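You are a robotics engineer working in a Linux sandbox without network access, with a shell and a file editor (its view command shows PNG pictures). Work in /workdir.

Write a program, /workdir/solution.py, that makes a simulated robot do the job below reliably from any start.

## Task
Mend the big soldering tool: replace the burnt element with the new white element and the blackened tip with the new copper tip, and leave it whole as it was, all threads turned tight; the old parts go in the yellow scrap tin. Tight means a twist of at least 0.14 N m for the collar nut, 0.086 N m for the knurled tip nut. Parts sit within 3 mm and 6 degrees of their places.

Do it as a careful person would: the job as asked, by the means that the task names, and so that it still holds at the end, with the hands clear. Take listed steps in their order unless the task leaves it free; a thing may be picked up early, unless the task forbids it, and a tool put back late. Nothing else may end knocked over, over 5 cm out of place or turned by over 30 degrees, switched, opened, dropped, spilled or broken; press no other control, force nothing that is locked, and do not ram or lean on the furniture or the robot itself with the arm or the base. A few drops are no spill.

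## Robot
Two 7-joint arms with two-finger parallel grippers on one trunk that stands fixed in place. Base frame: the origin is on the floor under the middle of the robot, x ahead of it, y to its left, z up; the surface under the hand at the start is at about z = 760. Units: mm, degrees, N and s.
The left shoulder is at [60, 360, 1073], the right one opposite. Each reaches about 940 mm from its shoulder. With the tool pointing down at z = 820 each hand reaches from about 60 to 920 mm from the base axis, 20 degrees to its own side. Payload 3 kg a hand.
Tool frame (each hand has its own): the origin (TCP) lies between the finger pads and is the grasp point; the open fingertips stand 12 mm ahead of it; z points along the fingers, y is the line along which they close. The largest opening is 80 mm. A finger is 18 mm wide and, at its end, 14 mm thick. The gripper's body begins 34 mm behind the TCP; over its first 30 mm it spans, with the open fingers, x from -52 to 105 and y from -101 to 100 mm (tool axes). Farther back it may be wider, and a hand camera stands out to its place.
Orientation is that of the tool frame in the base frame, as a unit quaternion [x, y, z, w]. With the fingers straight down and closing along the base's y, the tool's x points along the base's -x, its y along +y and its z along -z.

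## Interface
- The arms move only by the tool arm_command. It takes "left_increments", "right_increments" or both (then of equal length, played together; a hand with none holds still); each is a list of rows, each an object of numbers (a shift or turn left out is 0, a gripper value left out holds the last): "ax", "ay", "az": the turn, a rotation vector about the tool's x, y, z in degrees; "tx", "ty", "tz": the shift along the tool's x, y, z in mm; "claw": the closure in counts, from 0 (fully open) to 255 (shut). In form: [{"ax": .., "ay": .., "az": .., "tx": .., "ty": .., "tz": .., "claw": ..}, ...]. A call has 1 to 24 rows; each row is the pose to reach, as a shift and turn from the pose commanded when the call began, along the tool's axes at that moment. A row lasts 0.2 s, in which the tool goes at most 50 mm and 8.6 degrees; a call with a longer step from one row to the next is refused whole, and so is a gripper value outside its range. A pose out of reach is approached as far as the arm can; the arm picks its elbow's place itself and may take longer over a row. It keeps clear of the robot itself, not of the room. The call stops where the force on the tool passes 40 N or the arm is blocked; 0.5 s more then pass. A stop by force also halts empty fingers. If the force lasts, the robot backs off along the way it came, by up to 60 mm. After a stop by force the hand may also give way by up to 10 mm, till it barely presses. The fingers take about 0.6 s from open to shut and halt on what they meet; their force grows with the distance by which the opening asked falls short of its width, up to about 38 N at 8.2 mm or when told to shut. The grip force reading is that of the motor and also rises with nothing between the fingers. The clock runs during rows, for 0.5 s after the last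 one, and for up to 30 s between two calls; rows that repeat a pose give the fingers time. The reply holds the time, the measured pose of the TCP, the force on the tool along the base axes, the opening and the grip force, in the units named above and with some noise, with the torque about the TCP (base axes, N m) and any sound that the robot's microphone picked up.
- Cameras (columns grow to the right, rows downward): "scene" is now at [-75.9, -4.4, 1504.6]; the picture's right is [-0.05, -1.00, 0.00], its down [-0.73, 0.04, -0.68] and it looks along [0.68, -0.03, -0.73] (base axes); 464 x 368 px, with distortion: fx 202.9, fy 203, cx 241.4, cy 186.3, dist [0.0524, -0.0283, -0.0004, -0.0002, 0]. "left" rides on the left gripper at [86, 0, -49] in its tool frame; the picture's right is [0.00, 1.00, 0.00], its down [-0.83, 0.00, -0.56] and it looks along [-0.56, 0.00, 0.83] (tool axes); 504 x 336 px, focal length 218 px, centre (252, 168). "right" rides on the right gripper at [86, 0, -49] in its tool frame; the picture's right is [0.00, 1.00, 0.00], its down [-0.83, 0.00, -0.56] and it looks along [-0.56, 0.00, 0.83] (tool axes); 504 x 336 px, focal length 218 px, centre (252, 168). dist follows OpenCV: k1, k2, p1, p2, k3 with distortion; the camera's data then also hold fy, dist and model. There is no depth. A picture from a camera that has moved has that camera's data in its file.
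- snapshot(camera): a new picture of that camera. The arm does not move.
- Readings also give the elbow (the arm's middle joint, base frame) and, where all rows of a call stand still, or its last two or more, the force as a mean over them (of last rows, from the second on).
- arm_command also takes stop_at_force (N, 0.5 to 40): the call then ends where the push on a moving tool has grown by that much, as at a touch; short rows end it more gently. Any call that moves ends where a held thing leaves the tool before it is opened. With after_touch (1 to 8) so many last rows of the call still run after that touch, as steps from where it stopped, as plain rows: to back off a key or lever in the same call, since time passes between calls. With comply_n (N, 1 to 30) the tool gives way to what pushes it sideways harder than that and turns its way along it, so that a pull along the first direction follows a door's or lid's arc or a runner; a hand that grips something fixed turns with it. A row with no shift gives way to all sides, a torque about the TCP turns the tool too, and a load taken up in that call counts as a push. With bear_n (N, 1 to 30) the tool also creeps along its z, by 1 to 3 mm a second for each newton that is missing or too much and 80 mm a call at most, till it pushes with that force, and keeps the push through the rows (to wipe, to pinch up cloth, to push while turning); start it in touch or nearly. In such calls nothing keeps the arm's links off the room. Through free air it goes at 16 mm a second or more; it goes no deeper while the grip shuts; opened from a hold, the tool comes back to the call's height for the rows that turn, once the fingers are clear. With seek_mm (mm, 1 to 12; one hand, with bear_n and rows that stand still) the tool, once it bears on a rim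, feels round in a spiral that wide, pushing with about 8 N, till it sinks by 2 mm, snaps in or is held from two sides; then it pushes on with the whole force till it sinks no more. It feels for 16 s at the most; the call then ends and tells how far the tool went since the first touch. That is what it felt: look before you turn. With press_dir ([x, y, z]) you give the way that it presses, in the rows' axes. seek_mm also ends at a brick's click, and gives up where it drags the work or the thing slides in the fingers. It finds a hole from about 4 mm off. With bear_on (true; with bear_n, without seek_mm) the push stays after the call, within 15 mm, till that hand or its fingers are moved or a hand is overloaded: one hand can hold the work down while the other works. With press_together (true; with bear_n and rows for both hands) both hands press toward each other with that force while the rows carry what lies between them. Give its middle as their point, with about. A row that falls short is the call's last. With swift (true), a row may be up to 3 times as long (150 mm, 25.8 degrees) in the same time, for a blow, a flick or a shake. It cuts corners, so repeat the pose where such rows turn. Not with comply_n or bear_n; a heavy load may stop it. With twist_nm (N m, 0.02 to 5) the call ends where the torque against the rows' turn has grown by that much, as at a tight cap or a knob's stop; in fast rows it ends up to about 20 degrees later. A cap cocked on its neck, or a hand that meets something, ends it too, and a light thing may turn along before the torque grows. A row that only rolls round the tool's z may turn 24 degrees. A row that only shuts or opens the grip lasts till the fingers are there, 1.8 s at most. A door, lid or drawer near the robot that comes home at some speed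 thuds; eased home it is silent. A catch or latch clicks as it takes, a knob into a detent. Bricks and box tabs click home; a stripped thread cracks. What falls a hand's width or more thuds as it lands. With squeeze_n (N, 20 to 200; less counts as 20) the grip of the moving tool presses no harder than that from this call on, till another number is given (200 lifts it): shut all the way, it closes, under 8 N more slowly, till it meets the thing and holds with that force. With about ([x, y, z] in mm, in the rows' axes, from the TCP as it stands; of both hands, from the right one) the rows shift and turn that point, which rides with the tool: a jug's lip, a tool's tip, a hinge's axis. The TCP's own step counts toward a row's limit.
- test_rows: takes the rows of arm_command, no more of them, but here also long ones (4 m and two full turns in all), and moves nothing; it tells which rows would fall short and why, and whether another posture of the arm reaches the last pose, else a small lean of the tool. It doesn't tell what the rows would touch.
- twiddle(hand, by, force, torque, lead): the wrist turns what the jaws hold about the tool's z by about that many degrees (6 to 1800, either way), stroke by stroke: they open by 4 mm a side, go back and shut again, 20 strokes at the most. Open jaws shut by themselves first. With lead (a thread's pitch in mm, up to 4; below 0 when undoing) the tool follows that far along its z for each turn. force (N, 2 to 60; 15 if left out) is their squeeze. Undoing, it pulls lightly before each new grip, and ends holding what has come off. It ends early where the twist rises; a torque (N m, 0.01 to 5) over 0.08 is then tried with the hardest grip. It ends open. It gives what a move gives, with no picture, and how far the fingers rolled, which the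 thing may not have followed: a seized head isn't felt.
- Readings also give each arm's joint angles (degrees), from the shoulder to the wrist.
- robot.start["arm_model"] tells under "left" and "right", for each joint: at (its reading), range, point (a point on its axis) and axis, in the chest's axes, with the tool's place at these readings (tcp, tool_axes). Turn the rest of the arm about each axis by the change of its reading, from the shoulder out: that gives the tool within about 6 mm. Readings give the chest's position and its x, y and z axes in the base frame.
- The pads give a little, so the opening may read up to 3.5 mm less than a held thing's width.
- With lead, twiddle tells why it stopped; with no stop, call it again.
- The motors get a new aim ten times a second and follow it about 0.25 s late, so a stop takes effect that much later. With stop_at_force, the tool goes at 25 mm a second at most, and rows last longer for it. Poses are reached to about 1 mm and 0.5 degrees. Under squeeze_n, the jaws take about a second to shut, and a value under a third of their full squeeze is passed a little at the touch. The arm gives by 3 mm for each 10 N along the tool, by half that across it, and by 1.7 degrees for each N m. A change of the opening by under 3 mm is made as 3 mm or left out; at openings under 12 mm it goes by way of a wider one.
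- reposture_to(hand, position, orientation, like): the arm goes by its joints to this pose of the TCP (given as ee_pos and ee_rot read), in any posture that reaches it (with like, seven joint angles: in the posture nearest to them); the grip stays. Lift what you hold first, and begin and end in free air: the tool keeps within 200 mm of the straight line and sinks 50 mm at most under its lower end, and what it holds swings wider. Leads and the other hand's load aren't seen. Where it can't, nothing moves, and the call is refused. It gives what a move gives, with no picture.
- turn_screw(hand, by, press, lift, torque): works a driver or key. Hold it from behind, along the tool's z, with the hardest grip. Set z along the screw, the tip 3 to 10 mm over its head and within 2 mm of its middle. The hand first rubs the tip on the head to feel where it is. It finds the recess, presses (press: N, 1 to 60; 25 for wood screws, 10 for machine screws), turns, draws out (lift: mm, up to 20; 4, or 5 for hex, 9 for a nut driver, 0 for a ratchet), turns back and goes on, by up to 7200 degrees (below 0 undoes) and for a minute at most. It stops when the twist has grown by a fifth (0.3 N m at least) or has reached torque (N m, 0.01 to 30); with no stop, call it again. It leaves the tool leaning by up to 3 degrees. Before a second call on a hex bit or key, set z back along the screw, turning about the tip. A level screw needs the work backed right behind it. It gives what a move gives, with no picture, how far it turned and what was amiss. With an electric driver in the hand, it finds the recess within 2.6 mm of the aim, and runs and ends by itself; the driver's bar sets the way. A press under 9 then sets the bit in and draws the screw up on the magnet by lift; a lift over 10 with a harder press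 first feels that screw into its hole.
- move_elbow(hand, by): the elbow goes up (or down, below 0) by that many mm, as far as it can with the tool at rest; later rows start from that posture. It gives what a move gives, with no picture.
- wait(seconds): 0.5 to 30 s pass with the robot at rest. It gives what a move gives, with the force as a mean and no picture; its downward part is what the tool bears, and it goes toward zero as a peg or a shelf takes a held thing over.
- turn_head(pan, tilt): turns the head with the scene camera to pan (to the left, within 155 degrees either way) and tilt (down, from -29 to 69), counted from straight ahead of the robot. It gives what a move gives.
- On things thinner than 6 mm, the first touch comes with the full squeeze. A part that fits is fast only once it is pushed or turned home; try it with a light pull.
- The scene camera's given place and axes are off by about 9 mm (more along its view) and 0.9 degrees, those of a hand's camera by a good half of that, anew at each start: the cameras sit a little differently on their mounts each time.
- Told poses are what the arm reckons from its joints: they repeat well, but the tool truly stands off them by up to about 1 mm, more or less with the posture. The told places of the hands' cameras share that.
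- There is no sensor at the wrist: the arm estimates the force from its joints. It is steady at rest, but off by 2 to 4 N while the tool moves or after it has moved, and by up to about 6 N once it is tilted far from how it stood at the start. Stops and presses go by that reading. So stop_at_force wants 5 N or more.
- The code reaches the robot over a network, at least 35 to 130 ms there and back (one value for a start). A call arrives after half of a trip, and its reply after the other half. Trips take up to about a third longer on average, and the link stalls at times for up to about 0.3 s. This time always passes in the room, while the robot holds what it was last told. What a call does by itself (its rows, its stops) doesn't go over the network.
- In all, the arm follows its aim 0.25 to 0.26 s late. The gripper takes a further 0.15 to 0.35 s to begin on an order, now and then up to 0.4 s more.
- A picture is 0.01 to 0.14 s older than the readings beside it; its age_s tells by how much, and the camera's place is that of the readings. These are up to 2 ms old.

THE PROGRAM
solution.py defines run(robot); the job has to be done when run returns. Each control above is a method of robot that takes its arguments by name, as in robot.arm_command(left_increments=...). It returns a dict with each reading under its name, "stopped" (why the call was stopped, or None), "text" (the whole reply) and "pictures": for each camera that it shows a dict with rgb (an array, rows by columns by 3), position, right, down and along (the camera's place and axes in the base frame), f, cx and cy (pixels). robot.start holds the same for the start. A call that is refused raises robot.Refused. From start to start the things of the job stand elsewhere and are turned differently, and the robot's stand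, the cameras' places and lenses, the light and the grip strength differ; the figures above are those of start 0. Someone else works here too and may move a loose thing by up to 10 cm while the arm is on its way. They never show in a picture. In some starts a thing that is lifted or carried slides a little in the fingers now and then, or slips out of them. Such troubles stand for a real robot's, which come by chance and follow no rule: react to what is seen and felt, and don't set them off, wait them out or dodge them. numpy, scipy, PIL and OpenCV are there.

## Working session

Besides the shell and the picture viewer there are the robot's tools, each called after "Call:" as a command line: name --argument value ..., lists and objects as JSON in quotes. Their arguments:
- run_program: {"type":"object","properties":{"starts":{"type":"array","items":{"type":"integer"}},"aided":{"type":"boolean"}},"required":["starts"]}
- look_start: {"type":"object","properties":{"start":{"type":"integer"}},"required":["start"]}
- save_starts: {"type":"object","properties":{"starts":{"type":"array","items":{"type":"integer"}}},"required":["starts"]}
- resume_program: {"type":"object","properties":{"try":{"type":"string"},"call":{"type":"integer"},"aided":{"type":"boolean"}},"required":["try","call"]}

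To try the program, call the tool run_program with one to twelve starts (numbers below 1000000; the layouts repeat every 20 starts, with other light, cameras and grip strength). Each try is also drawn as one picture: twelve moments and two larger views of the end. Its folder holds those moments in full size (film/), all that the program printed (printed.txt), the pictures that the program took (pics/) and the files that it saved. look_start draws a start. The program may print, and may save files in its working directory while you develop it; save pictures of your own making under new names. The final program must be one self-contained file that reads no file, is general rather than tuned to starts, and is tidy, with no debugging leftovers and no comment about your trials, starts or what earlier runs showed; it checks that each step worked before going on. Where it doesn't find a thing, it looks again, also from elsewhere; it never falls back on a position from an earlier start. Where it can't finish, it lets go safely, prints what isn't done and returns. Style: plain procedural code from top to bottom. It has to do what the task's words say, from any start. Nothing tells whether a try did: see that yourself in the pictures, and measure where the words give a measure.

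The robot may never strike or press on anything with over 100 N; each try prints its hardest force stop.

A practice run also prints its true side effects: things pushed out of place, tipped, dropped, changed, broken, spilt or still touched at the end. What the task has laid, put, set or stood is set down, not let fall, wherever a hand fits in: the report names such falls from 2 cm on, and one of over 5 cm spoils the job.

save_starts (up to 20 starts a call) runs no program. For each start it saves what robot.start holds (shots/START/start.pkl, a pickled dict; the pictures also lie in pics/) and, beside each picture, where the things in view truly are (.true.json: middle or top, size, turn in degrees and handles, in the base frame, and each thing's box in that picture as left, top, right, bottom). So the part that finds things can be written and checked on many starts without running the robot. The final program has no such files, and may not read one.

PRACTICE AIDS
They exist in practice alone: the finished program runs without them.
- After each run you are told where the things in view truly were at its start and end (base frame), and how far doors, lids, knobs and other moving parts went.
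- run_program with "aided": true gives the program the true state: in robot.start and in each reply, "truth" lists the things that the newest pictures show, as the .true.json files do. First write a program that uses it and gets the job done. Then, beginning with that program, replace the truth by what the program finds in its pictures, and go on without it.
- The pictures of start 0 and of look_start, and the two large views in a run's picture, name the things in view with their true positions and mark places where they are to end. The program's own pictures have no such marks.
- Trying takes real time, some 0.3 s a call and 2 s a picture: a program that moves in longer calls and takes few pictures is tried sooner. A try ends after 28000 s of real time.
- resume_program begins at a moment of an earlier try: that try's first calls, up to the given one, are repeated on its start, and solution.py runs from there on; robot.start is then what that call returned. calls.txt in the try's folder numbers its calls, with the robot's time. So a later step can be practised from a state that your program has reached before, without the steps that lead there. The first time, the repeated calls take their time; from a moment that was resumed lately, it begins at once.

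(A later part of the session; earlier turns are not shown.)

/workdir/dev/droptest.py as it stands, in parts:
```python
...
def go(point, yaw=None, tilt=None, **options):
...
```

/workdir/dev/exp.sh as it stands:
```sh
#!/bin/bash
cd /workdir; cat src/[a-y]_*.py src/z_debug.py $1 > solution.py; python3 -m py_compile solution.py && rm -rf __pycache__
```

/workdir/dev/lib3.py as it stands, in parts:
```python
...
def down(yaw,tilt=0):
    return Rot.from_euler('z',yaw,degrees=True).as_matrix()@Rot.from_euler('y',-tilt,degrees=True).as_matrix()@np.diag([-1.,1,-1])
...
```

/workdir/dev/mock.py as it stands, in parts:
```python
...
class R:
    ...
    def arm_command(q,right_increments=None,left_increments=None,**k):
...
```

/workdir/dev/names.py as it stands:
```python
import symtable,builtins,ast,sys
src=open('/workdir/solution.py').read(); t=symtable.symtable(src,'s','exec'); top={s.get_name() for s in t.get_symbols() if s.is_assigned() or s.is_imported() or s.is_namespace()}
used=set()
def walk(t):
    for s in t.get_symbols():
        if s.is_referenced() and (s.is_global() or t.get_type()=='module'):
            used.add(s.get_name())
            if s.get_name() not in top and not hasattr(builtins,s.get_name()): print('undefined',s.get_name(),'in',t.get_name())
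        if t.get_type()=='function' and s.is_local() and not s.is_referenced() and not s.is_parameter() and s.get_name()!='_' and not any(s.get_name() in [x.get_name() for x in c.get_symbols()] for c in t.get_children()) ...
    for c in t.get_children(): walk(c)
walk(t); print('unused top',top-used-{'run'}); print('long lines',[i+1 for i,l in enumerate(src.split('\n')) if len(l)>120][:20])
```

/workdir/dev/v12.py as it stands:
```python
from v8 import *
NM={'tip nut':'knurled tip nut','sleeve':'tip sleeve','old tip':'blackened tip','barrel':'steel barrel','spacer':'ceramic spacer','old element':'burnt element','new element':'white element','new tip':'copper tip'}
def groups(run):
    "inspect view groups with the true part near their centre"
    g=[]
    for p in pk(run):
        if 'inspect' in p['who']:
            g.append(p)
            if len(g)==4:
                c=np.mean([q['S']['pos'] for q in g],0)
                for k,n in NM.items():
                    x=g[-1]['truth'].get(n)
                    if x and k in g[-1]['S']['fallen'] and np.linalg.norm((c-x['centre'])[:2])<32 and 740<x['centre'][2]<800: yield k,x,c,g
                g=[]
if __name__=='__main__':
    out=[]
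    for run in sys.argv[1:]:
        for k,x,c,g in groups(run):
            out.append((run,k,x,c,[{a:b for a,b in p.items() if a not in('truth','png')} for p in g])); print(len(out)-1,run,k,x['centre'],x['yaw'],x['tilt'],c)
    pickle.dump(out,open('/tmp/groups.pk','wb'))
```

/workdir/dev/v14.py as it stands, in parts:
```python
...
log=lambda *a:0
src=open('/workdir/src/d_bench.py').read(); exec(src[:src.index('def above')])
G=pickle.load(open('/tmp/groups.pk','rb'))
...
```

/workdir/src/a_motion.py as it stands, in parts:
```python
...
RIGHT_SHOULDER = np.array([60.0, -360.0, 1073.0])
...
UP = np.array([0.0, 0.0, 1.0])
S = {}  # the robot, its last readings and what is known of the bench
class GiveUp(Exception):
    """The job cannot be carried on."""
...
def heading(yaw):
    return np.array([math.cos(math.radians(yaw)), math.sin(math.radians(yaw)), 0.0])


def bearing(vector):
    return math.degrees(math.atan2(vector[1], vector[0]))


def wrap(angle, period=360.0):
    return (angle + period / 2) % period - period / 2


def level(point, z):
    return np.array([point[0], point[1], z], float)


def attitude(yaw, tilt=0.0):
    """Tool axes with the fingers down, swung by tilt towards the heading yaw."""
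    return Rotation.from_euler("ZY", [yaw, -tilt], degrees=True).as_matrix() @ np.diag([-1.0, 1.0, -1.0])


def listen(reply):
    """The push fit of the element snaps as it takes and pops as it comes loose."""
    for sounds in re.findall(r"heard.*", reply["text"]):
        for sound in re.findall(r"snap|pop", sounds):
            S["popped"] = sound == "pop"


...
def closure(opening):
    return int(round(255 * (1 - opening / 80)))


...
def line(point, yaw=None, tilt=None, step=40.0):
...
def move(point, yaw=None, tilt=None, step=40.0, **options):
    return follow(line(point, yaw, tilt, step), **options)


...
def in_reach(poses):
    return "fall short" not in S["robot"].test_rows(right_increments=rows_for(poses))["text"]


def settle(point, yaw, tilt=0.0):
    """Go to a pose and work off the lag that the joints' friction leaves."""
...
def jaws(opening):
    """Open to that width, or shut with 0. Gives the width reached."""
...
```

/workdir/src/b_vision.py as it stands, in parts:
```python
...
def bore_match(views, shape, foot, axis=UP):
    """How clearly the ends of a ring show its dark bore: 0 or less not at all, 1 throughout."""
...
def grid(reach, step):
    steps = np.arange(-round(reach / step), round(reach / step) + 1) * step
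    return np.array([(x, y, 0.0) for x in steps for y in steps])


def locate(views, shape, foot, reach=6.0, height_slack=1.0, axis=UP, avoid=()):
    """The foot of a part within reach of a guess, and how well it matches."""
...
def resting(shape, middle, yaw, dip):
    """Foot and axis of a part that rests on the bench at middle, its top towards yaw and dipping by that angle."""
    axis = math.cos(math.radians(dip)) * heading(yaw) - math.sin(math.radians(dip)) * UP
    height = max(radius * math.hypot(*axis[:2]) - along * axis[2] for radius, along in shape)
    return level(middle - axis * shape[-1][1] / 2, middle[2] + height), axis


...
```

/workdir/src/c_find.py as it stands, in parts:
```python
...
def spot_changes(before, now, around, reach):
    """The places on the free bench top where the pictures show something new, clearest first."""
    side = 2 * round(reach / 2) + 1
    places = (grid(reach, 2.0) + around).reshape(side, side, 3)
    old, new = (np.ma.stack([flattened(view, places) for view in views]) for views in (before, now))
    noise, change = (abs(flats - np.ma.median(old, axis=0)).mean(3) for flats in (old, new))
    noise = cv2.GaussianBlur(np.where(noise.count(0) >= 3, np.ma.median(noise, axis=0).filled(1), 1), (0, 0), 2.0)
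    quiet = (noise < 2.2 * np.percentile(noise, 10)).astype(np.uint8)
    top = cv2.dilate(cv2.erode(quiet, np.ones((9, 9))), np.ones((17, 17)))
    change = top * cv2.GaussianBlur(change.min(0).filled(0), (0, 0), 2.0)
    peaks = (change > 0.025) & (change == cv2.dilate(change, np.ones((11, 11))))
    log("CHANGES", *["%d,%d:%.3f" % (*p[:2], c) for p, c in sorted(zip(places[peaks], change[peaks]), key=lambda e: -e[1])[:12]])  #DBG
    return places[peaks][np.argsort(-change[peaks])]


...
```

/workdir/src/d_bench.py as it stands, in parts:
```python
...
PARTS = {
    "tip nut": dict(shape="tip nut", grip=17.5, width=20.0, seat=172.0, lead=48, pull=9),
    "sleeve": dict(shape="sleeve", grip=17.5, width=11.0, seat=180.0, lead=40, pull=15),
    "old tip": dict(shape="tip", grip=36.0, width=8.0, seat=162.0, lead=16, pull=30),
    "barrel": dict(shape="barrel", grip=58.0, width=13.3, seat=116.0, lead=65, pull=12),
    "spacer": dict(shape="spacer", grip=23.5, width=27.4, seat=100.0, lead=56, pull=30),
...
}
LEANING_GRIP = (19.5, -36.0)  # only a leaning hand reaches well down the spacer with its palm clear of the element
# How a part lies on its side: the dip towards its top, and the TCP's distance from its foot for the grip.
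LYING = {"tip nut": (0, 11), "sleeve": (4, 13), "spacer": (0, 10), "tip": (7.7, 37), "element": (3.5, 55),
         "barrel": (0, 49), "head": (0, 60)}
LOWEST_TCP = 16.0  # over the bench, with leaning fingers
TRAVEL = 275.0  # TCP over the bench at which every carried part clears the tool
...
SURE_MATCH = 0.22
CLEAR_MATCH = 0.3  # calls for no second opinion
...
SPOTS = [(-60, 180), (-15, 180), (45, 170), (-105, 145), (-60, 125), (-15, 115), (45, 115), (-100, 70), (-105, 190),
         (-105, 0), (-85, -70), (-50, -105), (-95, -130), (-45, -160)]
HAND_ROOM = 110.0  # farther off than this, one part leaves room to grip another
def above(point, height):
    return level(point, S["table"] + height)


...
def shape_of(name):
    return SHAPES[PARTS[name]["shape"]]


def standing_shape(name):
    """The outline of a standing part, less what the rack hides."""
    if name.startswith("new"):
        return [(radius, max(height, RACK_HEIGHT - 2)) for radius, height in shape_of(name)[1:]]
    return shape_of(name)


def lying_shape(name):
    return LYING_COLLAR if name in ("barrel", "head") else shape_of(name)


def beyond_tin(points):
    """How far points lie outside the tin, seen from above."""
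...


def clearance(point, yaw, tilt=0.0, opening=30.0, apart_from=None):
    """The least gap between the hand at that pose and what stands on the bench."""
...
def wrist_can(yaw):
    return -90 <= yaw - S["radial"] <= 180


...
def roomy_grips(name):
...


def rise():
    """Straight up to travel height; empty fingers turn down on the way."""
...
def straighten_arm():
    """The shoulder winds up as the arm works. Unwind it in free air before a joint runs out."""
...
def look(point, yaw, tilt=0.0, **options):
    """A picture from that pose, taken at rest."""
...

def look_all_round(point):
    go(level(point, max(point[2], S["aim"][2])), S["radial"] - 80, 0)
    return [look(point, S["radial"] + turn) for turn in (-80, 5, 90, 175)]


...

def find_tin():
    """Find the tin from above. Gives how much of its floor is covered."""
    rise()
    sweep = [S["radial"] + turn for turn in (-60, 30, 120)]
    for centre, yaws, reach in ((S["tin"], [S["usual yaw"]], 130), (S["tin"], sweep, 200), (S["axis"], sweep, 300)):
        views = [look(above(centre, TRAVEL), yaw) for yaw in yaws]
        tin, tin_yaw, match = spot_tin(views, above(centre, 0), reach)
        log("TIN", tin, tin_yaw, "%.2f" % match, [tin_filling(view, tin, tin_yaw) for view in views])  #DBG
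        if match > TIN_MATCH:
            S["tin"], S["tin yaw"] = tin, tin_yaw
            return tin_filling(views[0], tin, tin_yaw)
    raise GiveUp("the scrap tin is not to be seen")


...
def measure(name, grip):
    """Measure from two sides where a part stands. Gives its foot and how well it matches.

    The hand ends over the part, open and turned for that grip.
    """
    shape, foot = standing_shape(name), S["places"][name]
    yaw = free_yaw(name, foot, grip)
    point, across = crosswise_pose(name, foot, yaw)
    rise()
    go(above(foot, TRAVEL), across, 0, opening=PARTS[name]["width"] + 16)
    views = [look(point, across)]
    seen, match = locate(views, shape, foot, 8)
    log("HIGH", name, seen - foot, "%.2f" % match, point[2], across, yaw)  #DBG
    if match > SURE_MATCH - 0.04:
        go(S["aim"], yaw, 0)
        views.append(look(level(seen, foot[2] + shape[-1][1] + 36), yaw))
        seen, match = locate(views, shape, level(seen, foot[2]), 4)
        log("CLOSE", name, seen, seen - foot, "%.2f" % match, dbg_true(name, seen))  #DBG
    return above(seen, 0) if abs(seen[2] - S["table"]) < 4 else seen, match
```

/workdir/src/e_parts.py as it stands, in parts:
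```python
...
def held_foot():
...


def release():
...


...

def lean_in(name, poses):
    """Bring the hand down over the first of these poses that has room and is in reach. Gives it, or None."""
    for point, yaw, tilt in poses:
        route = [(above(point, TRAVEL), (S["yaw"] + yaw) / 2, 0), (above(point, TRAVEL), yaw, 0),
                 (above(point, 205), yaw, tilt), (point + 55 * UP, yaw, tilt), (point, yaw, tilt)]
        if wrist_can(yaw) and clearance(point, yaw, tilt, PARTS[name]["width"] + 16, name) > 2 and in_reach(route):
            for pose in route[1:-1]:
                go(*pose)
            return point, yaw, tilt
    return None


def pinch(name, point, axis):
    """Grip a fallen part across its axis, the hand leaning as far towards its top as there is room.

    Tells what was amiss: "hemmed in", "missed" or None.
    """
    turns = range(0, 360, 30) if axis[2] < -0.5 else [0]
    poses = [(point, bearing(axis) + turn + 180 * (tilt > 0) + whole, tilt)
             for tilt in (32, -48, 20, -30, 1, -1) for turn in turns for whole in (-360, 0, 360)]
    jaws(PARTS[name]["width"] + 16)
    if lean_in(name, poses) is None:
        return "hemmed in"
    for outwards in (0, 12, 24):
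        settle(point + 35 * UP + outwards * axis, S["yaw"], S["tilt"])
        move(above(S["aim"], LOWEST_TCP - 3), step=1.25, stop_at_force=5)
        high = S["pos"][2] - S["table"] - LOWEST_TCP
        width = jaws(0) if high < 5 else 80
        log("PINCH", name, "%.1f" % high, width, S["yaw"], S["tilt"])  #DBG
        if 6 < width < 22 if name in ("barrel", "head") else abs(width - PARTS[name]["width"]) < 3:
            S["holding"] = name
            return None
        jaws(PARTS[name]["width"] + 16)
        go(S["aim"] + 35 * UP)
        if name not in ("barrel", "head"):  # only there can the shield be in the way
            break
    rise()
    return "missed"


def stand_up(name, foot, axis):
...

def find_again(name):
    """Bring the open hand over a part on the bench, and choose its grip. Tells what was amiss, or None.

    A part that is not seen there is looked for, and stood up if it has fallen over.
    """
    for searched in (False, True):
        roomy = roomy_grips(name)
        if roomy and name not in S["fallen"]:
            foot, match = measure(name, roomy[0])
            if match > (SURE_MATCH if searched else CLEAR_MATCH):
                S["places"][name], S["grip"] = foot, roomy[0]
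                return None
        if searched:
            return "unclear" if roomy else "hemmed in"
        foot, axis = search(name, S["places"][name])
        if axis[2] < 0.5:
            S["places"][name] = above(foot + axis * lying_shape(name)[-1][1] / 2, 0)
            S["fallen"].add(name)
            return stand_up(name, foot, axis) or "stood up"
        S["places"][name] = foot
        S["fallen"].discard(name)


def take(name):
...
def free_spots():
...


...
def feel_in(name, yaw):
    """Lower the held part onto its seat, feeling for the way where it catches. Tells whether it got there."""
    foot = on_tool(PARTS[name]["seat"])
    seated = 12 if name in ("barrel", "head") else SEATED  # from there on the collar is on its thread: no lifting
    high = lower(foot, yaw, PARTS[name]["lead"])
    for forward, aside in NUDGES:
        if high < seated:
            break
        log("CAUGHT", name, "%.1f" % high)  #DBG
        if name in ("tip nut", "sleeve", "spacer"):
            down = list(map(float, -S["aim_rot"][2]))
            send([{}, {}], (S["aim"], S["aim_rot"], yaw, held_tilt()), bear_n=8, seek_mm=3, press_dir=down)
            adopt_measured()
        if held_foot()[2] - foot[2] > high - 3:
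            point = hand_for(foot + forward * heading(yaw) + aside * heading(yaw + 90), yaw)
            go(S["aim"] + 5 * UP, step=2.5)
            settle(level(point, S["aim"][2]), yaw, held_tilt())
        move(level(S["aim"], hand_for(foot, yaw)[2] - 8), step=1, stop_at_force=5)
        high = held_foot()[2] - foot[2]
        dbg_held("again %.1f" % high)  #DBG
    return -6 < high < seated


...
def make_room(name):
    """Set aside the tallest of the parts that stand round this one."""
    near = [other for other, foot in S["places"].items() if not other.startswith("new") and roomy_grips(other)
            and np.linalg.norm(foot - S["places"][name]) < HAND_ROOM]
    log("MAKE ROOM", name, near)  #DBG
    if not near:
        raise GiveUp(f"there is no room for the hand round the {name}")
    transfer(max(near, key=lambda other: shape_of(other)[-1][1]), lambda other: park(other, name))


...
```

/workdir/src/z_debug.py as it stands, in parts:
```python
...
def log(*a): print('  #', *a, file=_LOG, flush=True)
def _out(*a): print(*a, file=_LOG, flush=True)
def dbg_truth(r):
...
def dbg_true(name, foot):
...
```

```bash
cd /workdir && python3 - <<'EOF'
p='src/d_bench.py'; s=open(p).read()
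a=s.index('def look_all_round'); b=s.index('def find_tin')
s=s[:a]+'''def look_all_round(name, place, heights):
    """Four pictures of a place, from as near and as low as the hand has room and reach to turn."""
    points = [above(place + shift, height) for shift in grid(200, 20.0) for height in heights]
    point = next(point for point in sorted(points, key=lambda point: point[2] + 2.2 * math.dist(point[:2], place[:2]))
                 if 280 < math.dist(point[:2], RIGHT_SHOULDER[:2]) < 740
                 and all(clearance(point, yaw, 0, 50, name) > 10 for yaw in range(0, 360, 20)))
    rise()
    straighten_arm()
    go(above(point, TRAVEL), S["radial"] - 80, 0)
    views = [look(point, S["radial"] + turn) for turn in (-80, 5, 90, 175)]
    rise()
    return views


def recognise(name, views, shape, foot, reach, axis=UP, avoid=()):
    """Locate a part. A ring matches well only if it shows its bore."""
    foot, match = locate(views, shape, foot, reach, axis=axis, avoid=avoid)
    return foot, match + (0.3 * (bore_match(views, shape, foot, axis) - 0.7) if name in RINGS else 0)


def best_pose(name, views, place, others):
    """Try the part standing, lying and on its head. Gives match, foot and axis of the pose that fits best."""
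    step, reach = (15, 16) if name in RINGS else (6, 35)
    shape, side = lying_shape(name), LYING[PARTS[name]["shape"]][0]

    def fallen(middle, yaw, dip, reach):
        foot, axis = resting(shape, above(middle, 0), yaw, dip)
        foot, match = recognise(name, views, shape, foot, reach, axis, others)
        return match - 0.02, foot, axis

    _, foot, axis = max((fallen(place, yaw, side, reach) for yaw in range(0, 360, step)), key=lambda pose: pose[0])
    poses = [fallen(foot + axis * shape[-1][1] / 2, bearing(axis) + end + turn * step / 4, side, 4)
             for end in (0, 180) for turn in range(-3, 4)]
    poses += [fallen(place, 0, 90, reach)] if name in RINGS else []
    foot, match = recognise(name, views, standing_shape(name), above(place, 0), reach, avoid=others)
    log("INSPECT", name, place[:2], "h%.0f" % (views[0]["eye"][2] - 809), "up %.2f" % match, *["%.2f %s %.0f/%.0f;" % (m, f, bearing(a), -math.degrees(math.asin(a[2]))) for m, f, a in sorted(poses, key=lambda e: -e[0])[:1]], "flip %.2f" % min(max(p[0] for p in poses[k:k + 7]) for k in (0, 7)), dbg_true(name, 0))  #DBG
    return max(poses + [(match, foot, UP)], key=lambda pose: pose[0])


def search(name, around):
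    """Look over the bench for a part that is not standing where it was expected. Gives its foot and axis."""
    others = [foot for other, foot in S["places"].items() if other != name] + [S["axis"]]
    others += [] if name in RODS else S["rack"]
    heights = [height for height in (95, 130, 175, 205, 235, TRAVEL) if height > shape_of(name)[-1][1] + 25]
    tried, best = [], (0.0, None, None)
    for centre, reach in ((around, 120), (around, 200), (S["axis"], 270)):
        views = look_all_round(name, centre, [TRAVEL])
        foot, match = locate(views, standing_shape(name), above(centre, 0), reach, avoid=others)
        log("SEARCH", name, foot, "%.2f" % match)  #DBG
        places = [foot] if match > SURE_MATCH else []
        for place in places + list(spot_changes(S["bare bench"], views, above(centre, 0), reach)[:12]):
            apart = min(math.dist(place[:2], other[:2]) for other in others + tried)
            before_leaflet = (place - S["axis"]) @ heading(S["ahead"]) < S["leaflet"] + 15
            if best[0] < CLEAR_MATCH and apart > 14 and before_leaflet and beyond_tin(place) > 0:
                tried.append(place)
                pose = best_pose(name, look_all_round(name, place, heights), place, others)
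                best = max(best, pose, key=lambda pose: pose[0])
        if best[0] > SURE_MATCH:
            return best[1:]
    raise GiveUp(f"the {name} is not to be found on the bench")


'''+s[b:]
s=s.replace('''        seen, match = locate(views, shape, level(seen, foot[2]), 4)''','''        seen, match = recognise(name, views, shape, level(seen, foot[2]), 4)''')
s=s.replace('''LEANING_GRIP = (19.5''','''RINGS = ("tip nut", "sleeve", "spacer")
RODS = ("old tip", "new tip", "old element", "new element")
LEANING_GRIP = (19.5''')
s=s.replace('''    if name.startswith("new"):
        return [(radius''','''    if name in RODS:
        return [(radius''')
open(p,'w').write(s)
p='src/c_find.py'; s=open(p).read()
s=s.replace("(change > 0.025)","(change > 0.04)")
open(p,'w').write(s)

p='src/e_parts.py'; s=open(p).read()
a=s.index('def lean_in'); b=s.index('def find_again')
s=s[:a]+'''def lean_in(name, poses):
    """Bring the hand down over the first of these poses that has room and is in reach. Gives it, or None."""
    for point, yaw, tilt in poses:
        route = [(above(point, TRAVEL), (S["yaw"] + yaw) / 2, 0), (above(point, TRAVEL), yaw, 0),
                 (above(point, 205), yaw, tilt), (point + 55 * UP, yaw, tilt), (point - 5 * UP, yaw, tilt)]
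        if wrist_can(yaw) and clearance(point, yaw, tilt, PARTS[name]["width"] + 16, name) > 2 and in_reach(route):
            if not any(move(*pose) for pose in route[1:-1]) and in_reach(line(*route[-1], step=10)):
                return point, yaw, tilt
            rise()
            straighten_arm()
    return None


def pinch(name, point, axis):
    """Grip a fallen part, if there is room with the hand leaning towards its top, else from straight above.

    Tells what was amiss: "hemmed in", "missed" or None.
    """
    length, opening = shape_of(name)[-1][1], PARTS[name]["width"] + 16
    on_head = axis[2] < -0.5
    ways = [(turn + 180 * (tilt > 0), tilt) for tilt in (32, -48, 20, -30)
            for turn in (range(0, 360, 30) if on_head else [0])]
    ways += [(turn, 0) for turn in range(0, 360, 30 if on_head else 90 if name in RINGS else 180)]
    rise()
    straighten_arm()
    jaws(opening + 6)
    pose = lean_in(name, [(point, bearing(axis) + turn + whole, tilt) for turn, tilt in ways for whole in (-360, 0, 360)])
    if pose is None:
        return "hemmed in"
    widths = [PARTS[name]["width"]] + [length] * (name in RINGS and not pose[2])
    for outwards in (0, 12, 24) if name in ("barrel", "head") else (0,):  # the shield may be in the way
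        settle(point + 35 * UP + outwards * axis, *pose[1:])
        move(above(S["aim"], LOWEST_TCP - 3), step=1.25, stop_at_force=5)
        width = jaws(0) if S["pos"][2] - S["table"] < LOWEST_TCP + 5 else 80
        log("PINCH", name, "%.1f" % (S["pos"][2] - S["table"]), width, S["yaw"], S["tilt"])  #DBG
        if 6 < width < 22 if name in ("barrel", "head") else min(abs(width - right) for right in widths) < 2.5:
            S["holding"] = name
            return None
        jaws(opening)
        go(S["aim"] + 35 * UP)
    rise()
    return "missed"


def stand_up(name, foot, axis):
    """Take up a fallen part, lean the hand the other way and set the part down. Tells what was amiss, or None.

    A part on its head comes to lie on its side; one that the hand could not lean to is only laid on a free spot.
    """
    shape, along = lying_shape(name), LYING[PARTS[name]["shape"]][1]
    trouble = pinch(name, above(foot + along * axis, LOWEST_TCP), axis)
    if trouble:
        return trouble
    turn = -np.sign(round(S["tilt"])) * math.degrees(math.acos(axis[2]))
    tilt = np.clip(S["tilt"] + turn, *((-48, 32) if name in RINGS else (-68, 45)))
    swing = attitude(S["yaw"], tilt) @ S["rot"].T
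    middle, axis = swing @ (foot + axis * shape[-1][1] / 2 - S["pos"]), swing @ axis
    under = resting(shape, np.zeros(3), 0, -math.degrees(math.asin(axis[2])))[0][2] + axis[2] * shape[-1][1] / 2
    S["held foot"] = attitude(S["yaw"], tilt).T @ (middle - under * UP)
    S["grip"] = (max(under - middle[2], LOWEST_TCP), 0.0)
    yaws = [S["radial"] + turn for turn in (90, 60, 120, -90, -60, 30, 150, 0, -30)]
    if not turn:  # a heading from which it can be taken with a leaning hand
        yaws = [S["radial"] + wrap(S["yaw"] - bearing(axis) + turn) for turn in (-90, -60, -30, 0, 30, 60, 90)]
    go(S["aim"] + 40 * UP, step=5)
    rise()
    S["places"].pop(name)
    spots = [*filter(is_free, S["rack"] if turn and name in RODS else []), *free_spots()]
    if lean_in(name, [(above(spot, S["grip"][0]) - level(attitude(yaw, tilt) @ S["held foot"], 0), yaw, tilt)
                      for spot in spots for yaw in yaws]) is None:
        raise GiveUp(f"there is no room to stand the {name} up")
    move(S["aim"] - 85 * UP, step=1.25, stop_at_force=5)
    log("STOOD", name, "%.1f %.1f" % (S["pos"][2] - S["table"], S["grip"][0]), S["pos"][:2], "%.0f %.0f" % (S["yaw"], tilt), dbg_true(name, held_foot()))  #DBG
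    S["places"][name] = above(held_foot(), 0)
    release()
    go(S["aim"] + 60 * UP, step=10)
    rise()
    return None


'''+s[b:]
s=s.replace('''        if name in ("tip nut", "sleeve", "spacer"):
            down''','''        if name in RINGS:
            down''')
s=s.replace('''    near = [other for other, foot in S["places"].items() if not other.startswith("new") and roomy_grips(other)
            and np.linalg.norm(foot - S["places"][name]) < HAND_ROOM]''','''    near = [other for other, foot in S["places"].items() if other not in RODS + (name,) and roomy_grips(other)
            and np.linalg.norm(foot - S["places"][name]) < HAND_ROOM]''')
s=s.replace('''        S["fallen"].discard(name)
''','''        S["fallen"].discard(name)
        straighten_arm()
''')
open(p,'w').write(s)
EOF
grep -n "def rise" -A9 src/d_bench.py
```

```text
128:def rise():
129-    """Straight up to travel height; empty fingers turn down on the way."""
130-    height = S["aim"][2] - S["table"]
131-    if abs(S["tilt"]) > 5 and height < 125:
132-        go(above(S["aim"], 130))
133-    if abs(S["tilt"]) > 1 or height < TRAVEL - 2:
134-        go(above(S["aim"], max(TRAVEL, height)), S["yaw"], held_tilt())
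135-
136-
137-def rest():
```

```bash
cd /workdir && sed -i 's/    jaws(opening + 6)/    jaws(opening)/' src/e_parts.py && cat > dev/droptest.py <<'EOF'

# ---- practice experiment: topple parts on purpose, then recover them (whole job)
import traceback as _tb
_rng = np.random.default_rng(int(_time.time() * 1000) % 100000)
_go0, _transfer0, _SP0 = go, transfer, list(SPOTS)
_drop = {}
def go(point, yaw=None, tilt=None, **options):
    if _sys._getframe(1).f_code.co_name == 'take' and S['holding'] in _drop and options.get('step') == 25:
        name = S['holding']; _drop.pop(name)
        log('FORCED SLIP', name)
        w, t0 = S['width'], S['tilt']
        if name in RODS:
            _go0(S['aim'] + 10 * UP, step=25)
            _go0(S['aim'] - 45 * heading(S['ahead'] + _rng.uniform(-20, 20)), S['yaw'], _rng.choice([-1, 1]) * _rng.uniform(15, 25))
            _go0(S['aim'] - 20 * UP, step=10)
        else:
            _go0(S['aim'] + 2 * UP, S['yaw'], -_rng.uniform(35, 45), step=25)
        r = S['robot'].arm_command(right_increments=[{'claw': closure(w + 10)}]); listen(r); dbg_truth(r)
        S['holding'] = None
        _go0(S['aim'] + 60 * UP, S['yaw'], S['tilt'])
        _go0(above(S['aim'], TRAVEL), S['yaw'], t0, step=25)
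        S['holding'] = name
        raise Dropped
    return _go0(point, yaw, tilt, **options)
def _lay(name):
    if find_again(name): return
    r0, place = S['radial'], S['places'][name]
    SPOTS[:] = [(a, b) for a, b in zip(_rng.uniform(-120, 80, 60), _rng.uniform(70, 205, 60))]
    S['radial'] += _rng.uniform(-60, 60)
    try: log('TESTLAY', name, stand_up(name, place + shape_of(name)[-1][1] * UP, -UP))
    finally: SPOTS[:] = _SP0; S['radial'] = r0
    if _rng.random() < 0.6:
        S['fallen'].add(name)
        if all(np.linalg.norm(place - p) > 30 for n, p in S['places'].items() if n != name): S['places'][name] = place
def transfer(name, deliver, loosen=None):
    if deliver is build_in and _rng.random() < 0.75:
        log('TEST', name)
        if name in RINGS: _lay(name)
        else: _drop[name] = 1
    try: _transfer0(name, deliver, loosen)
    except Exception: _out(_tb.format_exc()); raise
EOF
dev/exp.sh dev/droptest.py; python3 dev/names.py 2>&1 | head
```

```text
unused local shade in prepared
unused local redness in spot_copper
unused local point in free_yaw
unused local tilt in free_yaw
unused local opening in free_yaw
unused local aside in calibrate_over
unused local yaws in stand_up
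unused top set()
long lines [496, 785, 835, 930, 975, 1382, 1487, 1496, 1503, 1507, 1511, 1518, 1519, 1521, 1526, 1544]
```

Call:
run_program --starts '[200,202,203,205,208,213]' --aided true

```text
start 200: the program ran to its end; ended at 1200 s after 531 calls; force stops 0; side effects: none; picture: runs/049_start200/film.png
truly, at the start (base frame, mm): steel barrel middle [566.0, -141.0, 907.0], turned -135.0 degrees; vented heat shield middle [566.0, -141.0, 894.0], turned -135.0 degrees; copper tip middle [686.0, -64.0, 790.0], turned 45.0 degrees; tip sleeve middle [566.0, -141.0, 949.0], turned -135.0 degrees; white element middle [658.0, -92.0, 793.0], turned 45.0 degrees; collar nut middle [566.0, -141.0, 867.0], turned -135.0 degrees; knurled tip nut middle [566.0, -141.0, 936.0], turned -135.0 degrees; blackened tip middle [566.0, -141.0, 951.0], turned -135.0 degrees; scrap top [534.0, -53.0, 764.0], turned 58.0 degrees; soldering tool leaflet middle [691.0, -305.0, 888.0], turned -135.0 degrees; yellow scrap tin middle [534.0, -53.0, 771.0], turned 58.0 degrees; black plant pot middle [976.0, -484.0, 1055.0], turned 50.0 degrees; black plant pot middle [976.0, -484.0, 1045.0], turned 80.0 degrees; black plant pot middle [976.0, -484.0, 1035.0], turned 50.0 degrees; black plant pot middle [976.0, -484.0, 1025.0], turned 110.0 degrees; black plant pot middle [976.0, -484.0, 1015.0], turned 80.0 degrees
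truly, at the end (base frame, mm): ceramic spacer middle [389.0, -170.0, 768.0], turned -152.0 degrees; steel barrel middle [476.0, -294.0, 791.0], turned -123.0 degrees; vented heat shield middle [476.0, -294.0, 778.0], turned -115.0 degrees; copper tip middle [686.0, -64.0, 790.0], turned 45.0 degrees; tip sleeve middle [428.0, -259.0, 769.0], turned -125.0 degrees; white element middle [778.0, -58.0, 766.0], turned -164.0 degrees; collar nut middle [476.0, -294.0, 776.0], turned 131.0 degrees; knurled tip nut middle [396.0, -227.0, 768.0], turned 41.0 degrees; burnt element middle [518.0, -30.0, 770.0], turned 150.0 degrees; blackened tip middle [547.0, -46.0, 769.0], turned -41.0 degrees; scrap top [534.0, -53.0, 764.0], turned 58.0 degrees
truly, parts that move: dispenser cold tap lever turns from 0 (shut) to 25 (open) degrees: -0 at the start, -0 to -0 on the way, -0 at the end; dispenser hot tap lever turns from 0 (shut) to 25 (open) degrees: -0 at the start, -0 to -0 on the way, -0 at the end
Stopped because there is no room for the hand round the new element. Not done: fit the white element; push the element home; put back the spacer; put back barrel, shield and collar; fit the copper tip; put back the sleeve; put back the tip nut; tighten the tip nut; tighten the collar nut; take the hand clear.

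start 202: the program ran to its end; ended at 942 s after 475 calls; force stops 0; side effects: none; picture: runs/049_start202/film.png
truly, at the start (base frame, mm): steel barrel middle [450.0, -50.0, 907.0], turned -90.0 degrees; vented heat shield middle [450.0, -50.0, 894.0], turned -90.0 degrees; copper tip middle [480.0, 90.0, 790.0], turned 90.0 degrees; tip sleeve middle [450.0, -50.0, 949.0], turned -90.0 degrees; white element middle [480.0, 50.0, 793.0], turned 90.0 degrees; collar nut middle [450.0, -50.0, 867.0], turned -90.0 degrees; knurled tip nut middle [450.0, -50.0, 936.0], turned -90.0 degrees; blackened tip middle [450.0, -50.0, 951.0], turned -90.0 degrees; scrap top [409.0, 143.0, 764.0], turned -96.0 degrees; dispenser cold tap lever middle [651.0, 225.0, 1021.0], turned to -0.0 degrees (shut 0.0, open 25.0); dispenser hot tap lever middle [651.0, 335.0, 1021.0], turned to -0.0 degrees (shut 0.0, open 25.0); white water dispenser middle [768.0, 280.0, 1056.0], turned 90.0 degrees; soldering tool leaflet middle [654.0, -77.0, 888.0], turned -90.0 degrees
truly, at the end (base frame, mm): ceramic spacer middle [345.0, -195.0, 768.0], turned -104.0 degrees; steel barrel middle [495.0, -221.0, 791.0], turned -68.0 degrees; vented heat shield middle [494.0, -221.0, 778.0], turned -68.0 degrees; copper tip middle [480.0, 90.0, 790.0], turned 90.0 degrees; tip sleeve middle [435.0, -229.0, 769.0], turned -69.0 degrees; white element middle [428.0, 65.0, 779.0], turned 47.0 degrees; collar nut middle [494.0, -221.0, 776.0], turned 176.0 degrees; knurled tip nut middle [390.0, -229.0, 768.0], turned 89.0 degrees; burnt element middle [389.0, 165.0, 770.0], turned 176.0 degrees; blackened tip middle [434.0, 154.0, 769.0], turned -179.0 degrees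; scrap top [409.0, 143.0, 764.0], turned -96.0 degrees; dispenser hot tap lever middle [651.0, 335.0, 1021.0], turned to -0.0 degrees (shut 0.0, open 25.0); soldering tool leaflet middle [654.0, -77.0, 888.0], turned -90.0 degrees; dispenser cold tap lever middle [651.0, 225.0, 1021.0], turned to -0.0 degrees (shut 0.0, open 25.0); white water dispenser middle [768.0, 280.0, 1056.0], turned 90.0 degrees
truly, parts that move: dispenser cold tap lever turns from 0 (shut) to 25 (open) degrees: -0 at the start, -0 to -0 on the way, -0 at the end; dispenser hot tap lever turns from 0 (shut) to 25 (open) degrees: -0 at the start, -0 to -0 on the way, -0 at the end
Stopped because the new element is not to be found on the bench. Not done: fit the white element; push the element home; put back the spacer; put back barrel, shield and collar; fit the copper tip; put back the sleeve; put back the tip nut; tighten the tip nut; tighten the collar nut; take the hand clear.

start 203: the program ran to its end; ended at 928 s after 448 calls; force stops 0; side effects: none; picture: runs/049_start203/film.png
truly, at the start (base frame, mm): steel barrel middle [636.0, -142.0, 907.0], turned -135.0 degrees; vented heat shield middle [636.0, -142.0, 894.0], turned -135.0 degrees; copper tip middle [757.0, -64.0, 790.0], turned 45.0 degrees; tip sleeve middle [636.0, -142.0, 949.0], turned -135.0 degrees; white element middle [728.0, -92.0, 793.0], turned 45.0 degrees; collar nut middle [636.0, -142.0, 867.0], turned -135.0 degrees; knurled tip nut middle [636.0, -142.0, 936.0], turned -135.0 degrees; blackened tip middle [636.0, -142.0, 951.0], turned -135.0 degrees; scrap top [701.0, 20.0, 764.0], turned -135.0 degrees; soldering tool leaflet middle [761.0, -305.0, 888.0],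 turned -135.0 degrees; yellow scrap tin middle [701.0, 20.0, 771.0], turned -135.0 degrees; dispenser cold tap lever middle [973.0, -89.0, 1021.0], turned to -0.0 degrees (shut 0.0, open 25.0); dispenser hot tap lever middle [1051.0, -12.0, 1021.0], turned to -0.0 degrees (shut 0.0, open 25.0)
truly, at the end (base frame, mm): ceramic spacer middle [460.0, -171.0, 768.0], turned -149.0 degrees; steel barrel middle [547.0, -294.0, 791.0], turned -114.0 degrees; vented heat shield middle [546.0, -294.0, 778.0], turned -109.0 degrees; copper tip middle [757.0, -64.0, 790.0], turned 45.0 degrees; tip sleeve middle [499.0, -259.0, 769.0], turned -120.0 degrees; white element middle [677.0, -82.0, 768.0], turned -27.0 degrees; collar nut middle [546.0, -294.0, 776.0], turned 139.0 degrees; knurled tip nut middle [467.0, -227.0, 768.0], turned 37.0 degrees; burnt element middle [677.0, 23.0, 770.0], turned 159.0 degrees; blackened tip middle [712.0, 32.0, 769.0], turned -32.0 degrees; scrap top [701.0, 20.0, 764.0], turned -135.0 degrees
truly, parts that move: dispenser cold tap lever turns from 0 (shut) to 25 (open) degrees: -0 at the start, -0 to -0 on the way, -0 at the end; dispenser hot tap lever turns from 0 (shut) to 25 (open) degrees: -0 at the start, -0 to -0 on the way, -0 at the end
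Stopped because there is no room for the hand round the new element. Not done: fit the white element; push the element home; put back the spacer; put back barrel, shield and collar; fit the copper tip; put back the sleeve; put back the tip nut; tighten the tip nut; tighten the collar nut; take the hand clear.

start 205: the program ran to its end; ended at 933 s after 449 calls; force stops 0; side effects: none; picture: runs/049_start205/film.png
truly, at the start (base frame, mm): steel barrel middle [530.0, -35.0, 907.0], turned -135.0 degrees; vented heat shield middle [530.0, -35.0, 894.0], turned -135.0 degrees; copper tip middle [651.0, 42.0, 790.0], turned 45.0 degrees; tip sleeve middle [530.0, -35.0, 949.0], turned -135.0 degrees; white element middle [622.0, 14.0, 793.0], turned 45.0 degrees; collar nut middle [530.0, -35.0, 867.0], turned -135.0 degrees; knurled tip nut middle [530.0, -35.0, 936.0], turned -135.0 degrees; blackened tip middle [530.0, -35.0, 951.0], turned -135.0 degrees; scrap top [523.0, 74.0, 764.0], turned -174.0 degrees; black plant pot middle [940.0, -378.0, 1055.0], turned 50.0 degrees; black plant pot middle [940.0, -378.0, 1045.0], turned 80.0 degrees; black plant pot middle [940.0, -378.0, 1035.0], turned 50.0 degrees; black plant pot middle [940.0, -378.0, 1025.0], turned 110.0 degrees; black plant pot middle [940.0, -378.0, 1015.0], turned 80.0 degrees; soldering tool leaflet middle [655.0, -198.0, 888.0], turned -135.0 degrees; black plant pot middle [940.0, -378.0, 1006.0], turned 50.0 degrees
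truly, at the end (base frame, mm): ceramic spacer middle [353.0, -64.0, 768.0], turned -148.0 degrees; steel barrel middle [442.0, -189.0, 791.0], turned -110.0 degrees; vented heat shield middle [441.0, -189.0, 778.0], turned -109.0 degrees; copper tip middle [651.0, 42.0, 790.0], turned 45.0 degrees; tip sleeve middle [393.0, -153.0, 769.0], turned 10.0 degrees; white element middle [615.0, 82.0, 766.0], turned -32.0 degrees; collar nut middle [441.0, -188.0, 776.0], turned 140.0 degrees; knurled tip nut middle [361.0, -121.0, 768.0], turned 61.0 degrees; burnt element middle [524.0, 59.0, 770.0], turned -107.0 degrees; blackened tip middle [509.0, 77.0, 769.0], turned -90.0 degrees; scrap top [523.0, 73.0, 764.0], turned -174.0 degrees
truly, parts that move: dispenser cold tap lever turns from 0 (shut) to 25 (open) degrees: -0 at the start, -0 to -0 on the way, -0 at the end; dispenser hot tap lever turns from 0 (shut) to 25 (open) degrees: -0 at the start, -0 to -0 on the way, -0 at the end
Stopped because there is no room for the hand round the new element. Not done: fit the white element; push the element home; put back the spacer; put back barrel, shield and collar; fit the copper tip; put back the sleeve; put back the tip nut; tighten the tip nut; tighten the collar nut; take the hand clear.

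start 208: the program ran to its end; ended at 925 s after 463 calls; force stops 0; side effects: none; picture: runs/049_start208/film.png
truly, at the start (base frame, mm): steel barrel middle [450.0, -150.0, 907.0], turned -90.0 degrees; vented heat shield middle [450.0, -150.0, 894.0], turned -90.0 degrees; copper tip middle [480.0, -10.0, 790.0], turned 90.0 degrees; tip sleeve middle [450.0, -150.0, 949.0], turned -90.0 degrees; white element middle [480.0, -50.0, 793.0], turned 90.0 degrees; collar nut middle [450.0, -150.0, 867.0], turned -90.0 degrees; knurled tip nut middle [450.0, -150.0, 936.0], turned -90.0 degrees; scrap top [421.0, 60.0, 764.0], turned 89.0 degrees; dispenser cold tap lever middle [651.0, 125.0, 1021.0], turned to -0.0 degrees (shut 0.0, open 25.0); dispenser hot tap lever middle [651.0, 235.0, 1021.0], turned to -0.0 degrees (shut 0.0, open 25.0); white water dispenser middle [768.0, 180.0, 1056.0], turned 90.0 degrees; soldering tool leaflet middle [654.0, -177.0, 888.0], turned -90.0 degrees
truly, at the end (base frame, mm): ceramic spacer middle [346.0, -295.0, 768.0], turned -112.0 degrees; steel barrel middle [495.0, -321.0, 791.0], turned -77.0 degrees; vented heat shield middle [494.0, -320.0, 778.0], turned -71.0 degrees; copper tip middle [480.0, -10.0, 790.0], turned 90.0 degrees; tip sleeve middle [435.0, -329.0, 769.0], turned 47.0 degrees; white element middle [429.0, -15.0, 779.0], turned 29.0 degrees; collar nut middle [494.0, -320.0, 776.0], turned -178.0 degrees; knurled tip nut middle [390.0, -330.0, 768.0], turned 80.0 degrees; burnt element middle [441.0, 77.0, 770.0], turned -173.0 degrees; blackened tip middle [412.0, 77.0, 769.0], turned -2.0 degrees; scrap top [421.0, 60.0, 764.0], turned 89.0 degrees; soldering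 tool leaflet middle [654.0, -177.0, 888.0], turned -90.0 degrees; dispenser hot tap lever middle [651.0, 235.0, 1021.0], turned to -0.0 degrees (shut 0.0, open 25.0); dispenser cold tap lever middle [651.0, 125.0, 1021.0], turned to -0.0 degrees (shut 0.0, open 25.0)
truly, parts that move: dispenser cold tap lever turns from 0 (shut) to 25 (open) degrees: -0 at the start, -0 to -0 on the way, -0 at the end; dispenser hot tap lever turns from 0 (shut) to 25 (open) degrees: -0 at the start, -0 to -0 on the way, -0 at the end
Stopped because the new element is not to be found on the bench. Not done: fit the white element; push the element home; put back the spacer; put back barrel, shield and collar; fit the copper tip; put back the sleeve; put back the tip nut; tighten the tip nut; tighten the collar nut; take the hand clear.

start 213: the program ran to its end; ended at 969 s after 456 calls; force stops 0; side effects: none; picture: runs/049_start213/film.png
truly, at the start (base frame, mm): steel barrel middle [566.0, -71.0, 907.0], turned -135.0 degrees; vented heat shield middle [566.0, -71.0, 894.0], turned -135.0 degrees; copper tip middle [686.0, 7.0, 790.0], turned 45.0 degrees; tip sleeve middle [566.0, -71.0, 949.0], turned -135.0 degrees; white element middle [658.0, -21.0, 793.0], turned 45.0 degrees; collar nut middle [566.0, -71.0, 867.0], turned -135.0 degrees; knurled tip nut middle [566.0, -71.0, 936.0], turned -135.0 degrees; blackened tip middle [566.0, -71.0, 951.0], turned -135.0 degrees; scrap top [631.0, 91.0, 764.0], turned -135.0 degrees; soldering tool leaflet middle [691.0, -234.0, 888.0], turned -135.0 degrees
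truly, at the end (base frame, mm): ceramic spacer middle [389.0, -100.0, 768.0], turned -153.0 degrees; steel barrel middle [477.0, -223.0, 791.0], turned -109.0 degrees; vented heat shield middle [476.0, -224.0, 778.0], turned -108.0 degrees; copper tip middle [686.0, 7.0, 790.0], turned 45.0 degrees; tip sleeve middle [428.0, -189.0, 769.0], turned -114.0 degrees; white element middle [611.0, -26.0, 768.0], turned -19.0 degrees; collar nut middle [477.0, -224.0, 776.0], turned 136.0 degrees; knurled tip nut middle [396.0, -157.0, 768.0], turned 46.0 degrees; burnt element middle [632.0, 114.0, 770.0], turned 128.0 degrees; blackened tip middle [647.0, 99.0, 769.0], turned -41.0 degrees; scrap top [631.0, 91.0, 764.0], turned -135.0 degrees
truly, parts that move: dispenser cold tap lever turns from 0 (shut) to 25 (open) degrees: -0 at the start, -0 to -0 on the way, -0 at the end; dispenser hot tap lever turns from 0 (shut) to 25 (open) degrees: -0 at the start, -0 to -0 on the way, -0 at the end
Stopped because there is no room for the hand round the new element. Not done: fit the white element; push the element home; put back the spacer; put back barrel, shield and collar; fit the copper tip; put back the sleeve; put back the tip nut; tighten the tip nut; tighten the collar nut; take the hand clear.
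```

```bash
cd /workdir; for s in 200 202 203 205 208 213; do echo == $s; grep -E "^  # (DROPPED|INSPECT|PINCH|STOOD)" runs/049_start$s/log.txt | sed 's/new element//' | cut -c1-150 | awk '/DROPPED/||/PINCH/||/STOOD/{print;next} {for(i=1;i<=NF;i++) if($i=="up" && $(i+2)>0.17) print}' | head -7; done; cd dev; python3 v12.py 049_start200 049_start202 049_start203 049_start205 049_start208 049_start213 | cut -c1-110; cp /tmp/groups.pk /tmp/groups049.pk
```

```text
== 200
  # DROPPED  [ 616.5  -69.2 1035.1] true [   9.5   24.2 -279.1] yaw -31 tilt 94
  # INSPECT  [598.6 -31.2] h136 up 0.07 0.25 [609.9 -70.6 768.6] 60/4; flip 0.15 true [626. -45. 756.] yaw -31 tilt 94
  # INSPECT  [614.6 -63.2] h134 up 0.08 0.24 [609.  -72.  768.4] 60/4; flip 0.13 true [626. -45. 756.] yaw -31 tilt 94
  # INSPECT  [662.6 -63.2] h135 up 0.09 0.28 [608.5 -72.7 768.3] 60/4; flip 0.13 true [626. -45. 756.] yaw -31 tilt 94
  # PINCH  15.0 7.0 59.99999999999999 -30.0
  # STOOD  73.4 57.8 [712.1 -31.5] -67 45 true [-0.5  0.  -0. ] yaw -143 tilt 19
  # INSPECT  [777.5 -42. ] h100 up 0.11 0.33 [775.2 -24.8 768.1] -87/4; flip 0.15 true [778. -58. 755.] yaw -164 tilt 94
== 202
  # DROPPED spacer [449.7 -49.9 914.3] true [  0.3  -0.1 -53.3] yaw -75 tilt 0
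  # DROPPED  [ 434.6   43.4 1035.7] true [  -6.6   21.6 -278.7] yaw 47 tilt 66
  # INSPECT  [418.4  74.4] h135 up 0.07 0.20 [469.7  32.  767.9] 91/4; flip 0.18 true [428.  65. 757.] yaw 47 tilt 66
  # INSPECT  [ 511.3 -225.9] h101 up 0.10 0.19 [ 558.1 -227.9  771.3] 85/4; flip 0.17 true [428.  65. 757.] yaw 47 tilt 66
== 203
  # DROPPED  [ 698.9  -56.5 1035.9] true [ -21.9  -25.5 -277.9] yaw -27 tilt 87
  # INSPECT  [717.3 -88.2] h126 up 0.09 0.30 [694.8 -57.  770.5] -126/4; flip 0.16 true [677. -82. 758.] yaw -27 tilt 87
  # INSPECT  [689.3 -68.2] h126 up 0.08 0.29 [694.4 -55.8 770.9] -124/4; flip 0.15 true [677. -82. 758.] yaw -27 tilt 87
  # INSPECT  [665.3 -88.2] h125 up 0.09 0.26 [694.4 -56.7 770.3] -124/4; flip 0.14 true [677. -82. 758.] yaw -27 tilt 87
  # INSPECT  [691.3 -42.2] h125 up 0.08 0.29 [694.5 -56.  771. ] -124/4; flip 0.15 true [677. -82. 758.] yaw -27 tilt 87
== 205
  # DROPPED  [ 603.3   53.2 1034.6] true [  11.7   28.8 -278.6] yaw -32 tilt 94
  # INSPECT  [606.9  74.8] h128 up 0.07 0.25 [599.5  53.  767.9] 60/4; flip 0.15 true [615.  82. 756.] yaw -32 tilt 94
  # INSPECT  [652.9  62.8] h95 up 0.08 0.25 [598.2  52.9 767.7] 58/4; flip 0.12 true [615.  82. 756.] yaw -32 tilt 94
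  # INSPECT  [664.9  76.8] h92 up 0.11 0.26 [599.   52.5 767.9] 60/4; flip 0.12 true [615.  82. 756.] yaw -32 tilt 94
  # INSPECT  [596.9 120.8] h91 up 0.05 0.26 [599.4  54.8 768.1] 58/4; flip 0.13 true [615.  82. 756.] yaw -32 tilt 94
== 208
  # DROPPED  [ 436.6  -36.4 1033.7] true [  -7.6   21.4 -276.7] yaw 29 tilt 66
  # INSPECT  [426.5  -7.5] h95 up 0.11 0.19 [460.   12.8 766.9] 88/4; flip 0.17 true [429. -15. 757.] yaw 29 tilt 66
== 213
  # DROPPED  [ 615.8   -3.6 1035.8] true [  -4.8  -22.4 -277.8] yaw -19 tilt 87
  # INSPECT  [606.  -21.5] h129 up 0.11 0.28 [622.3   3.1 770.7] -111/4; flip 0.17 true [611. -26. 758.] yaw -19 tilt 87
  # INSPECT  [618.  -11.5] h127 up 0.07 0.27 [622.4   2.1 769.9] -113/4; flip 0.15 true [611. -26. 758.] yaw -19 tilt 87
  # INSPECT  [708.  108.5] h92 up 0.09 0.18 [699.   38.  768.1] 44/4; flip 0.17 true [611. -26. 758.] yaw -19 tilt 87
```

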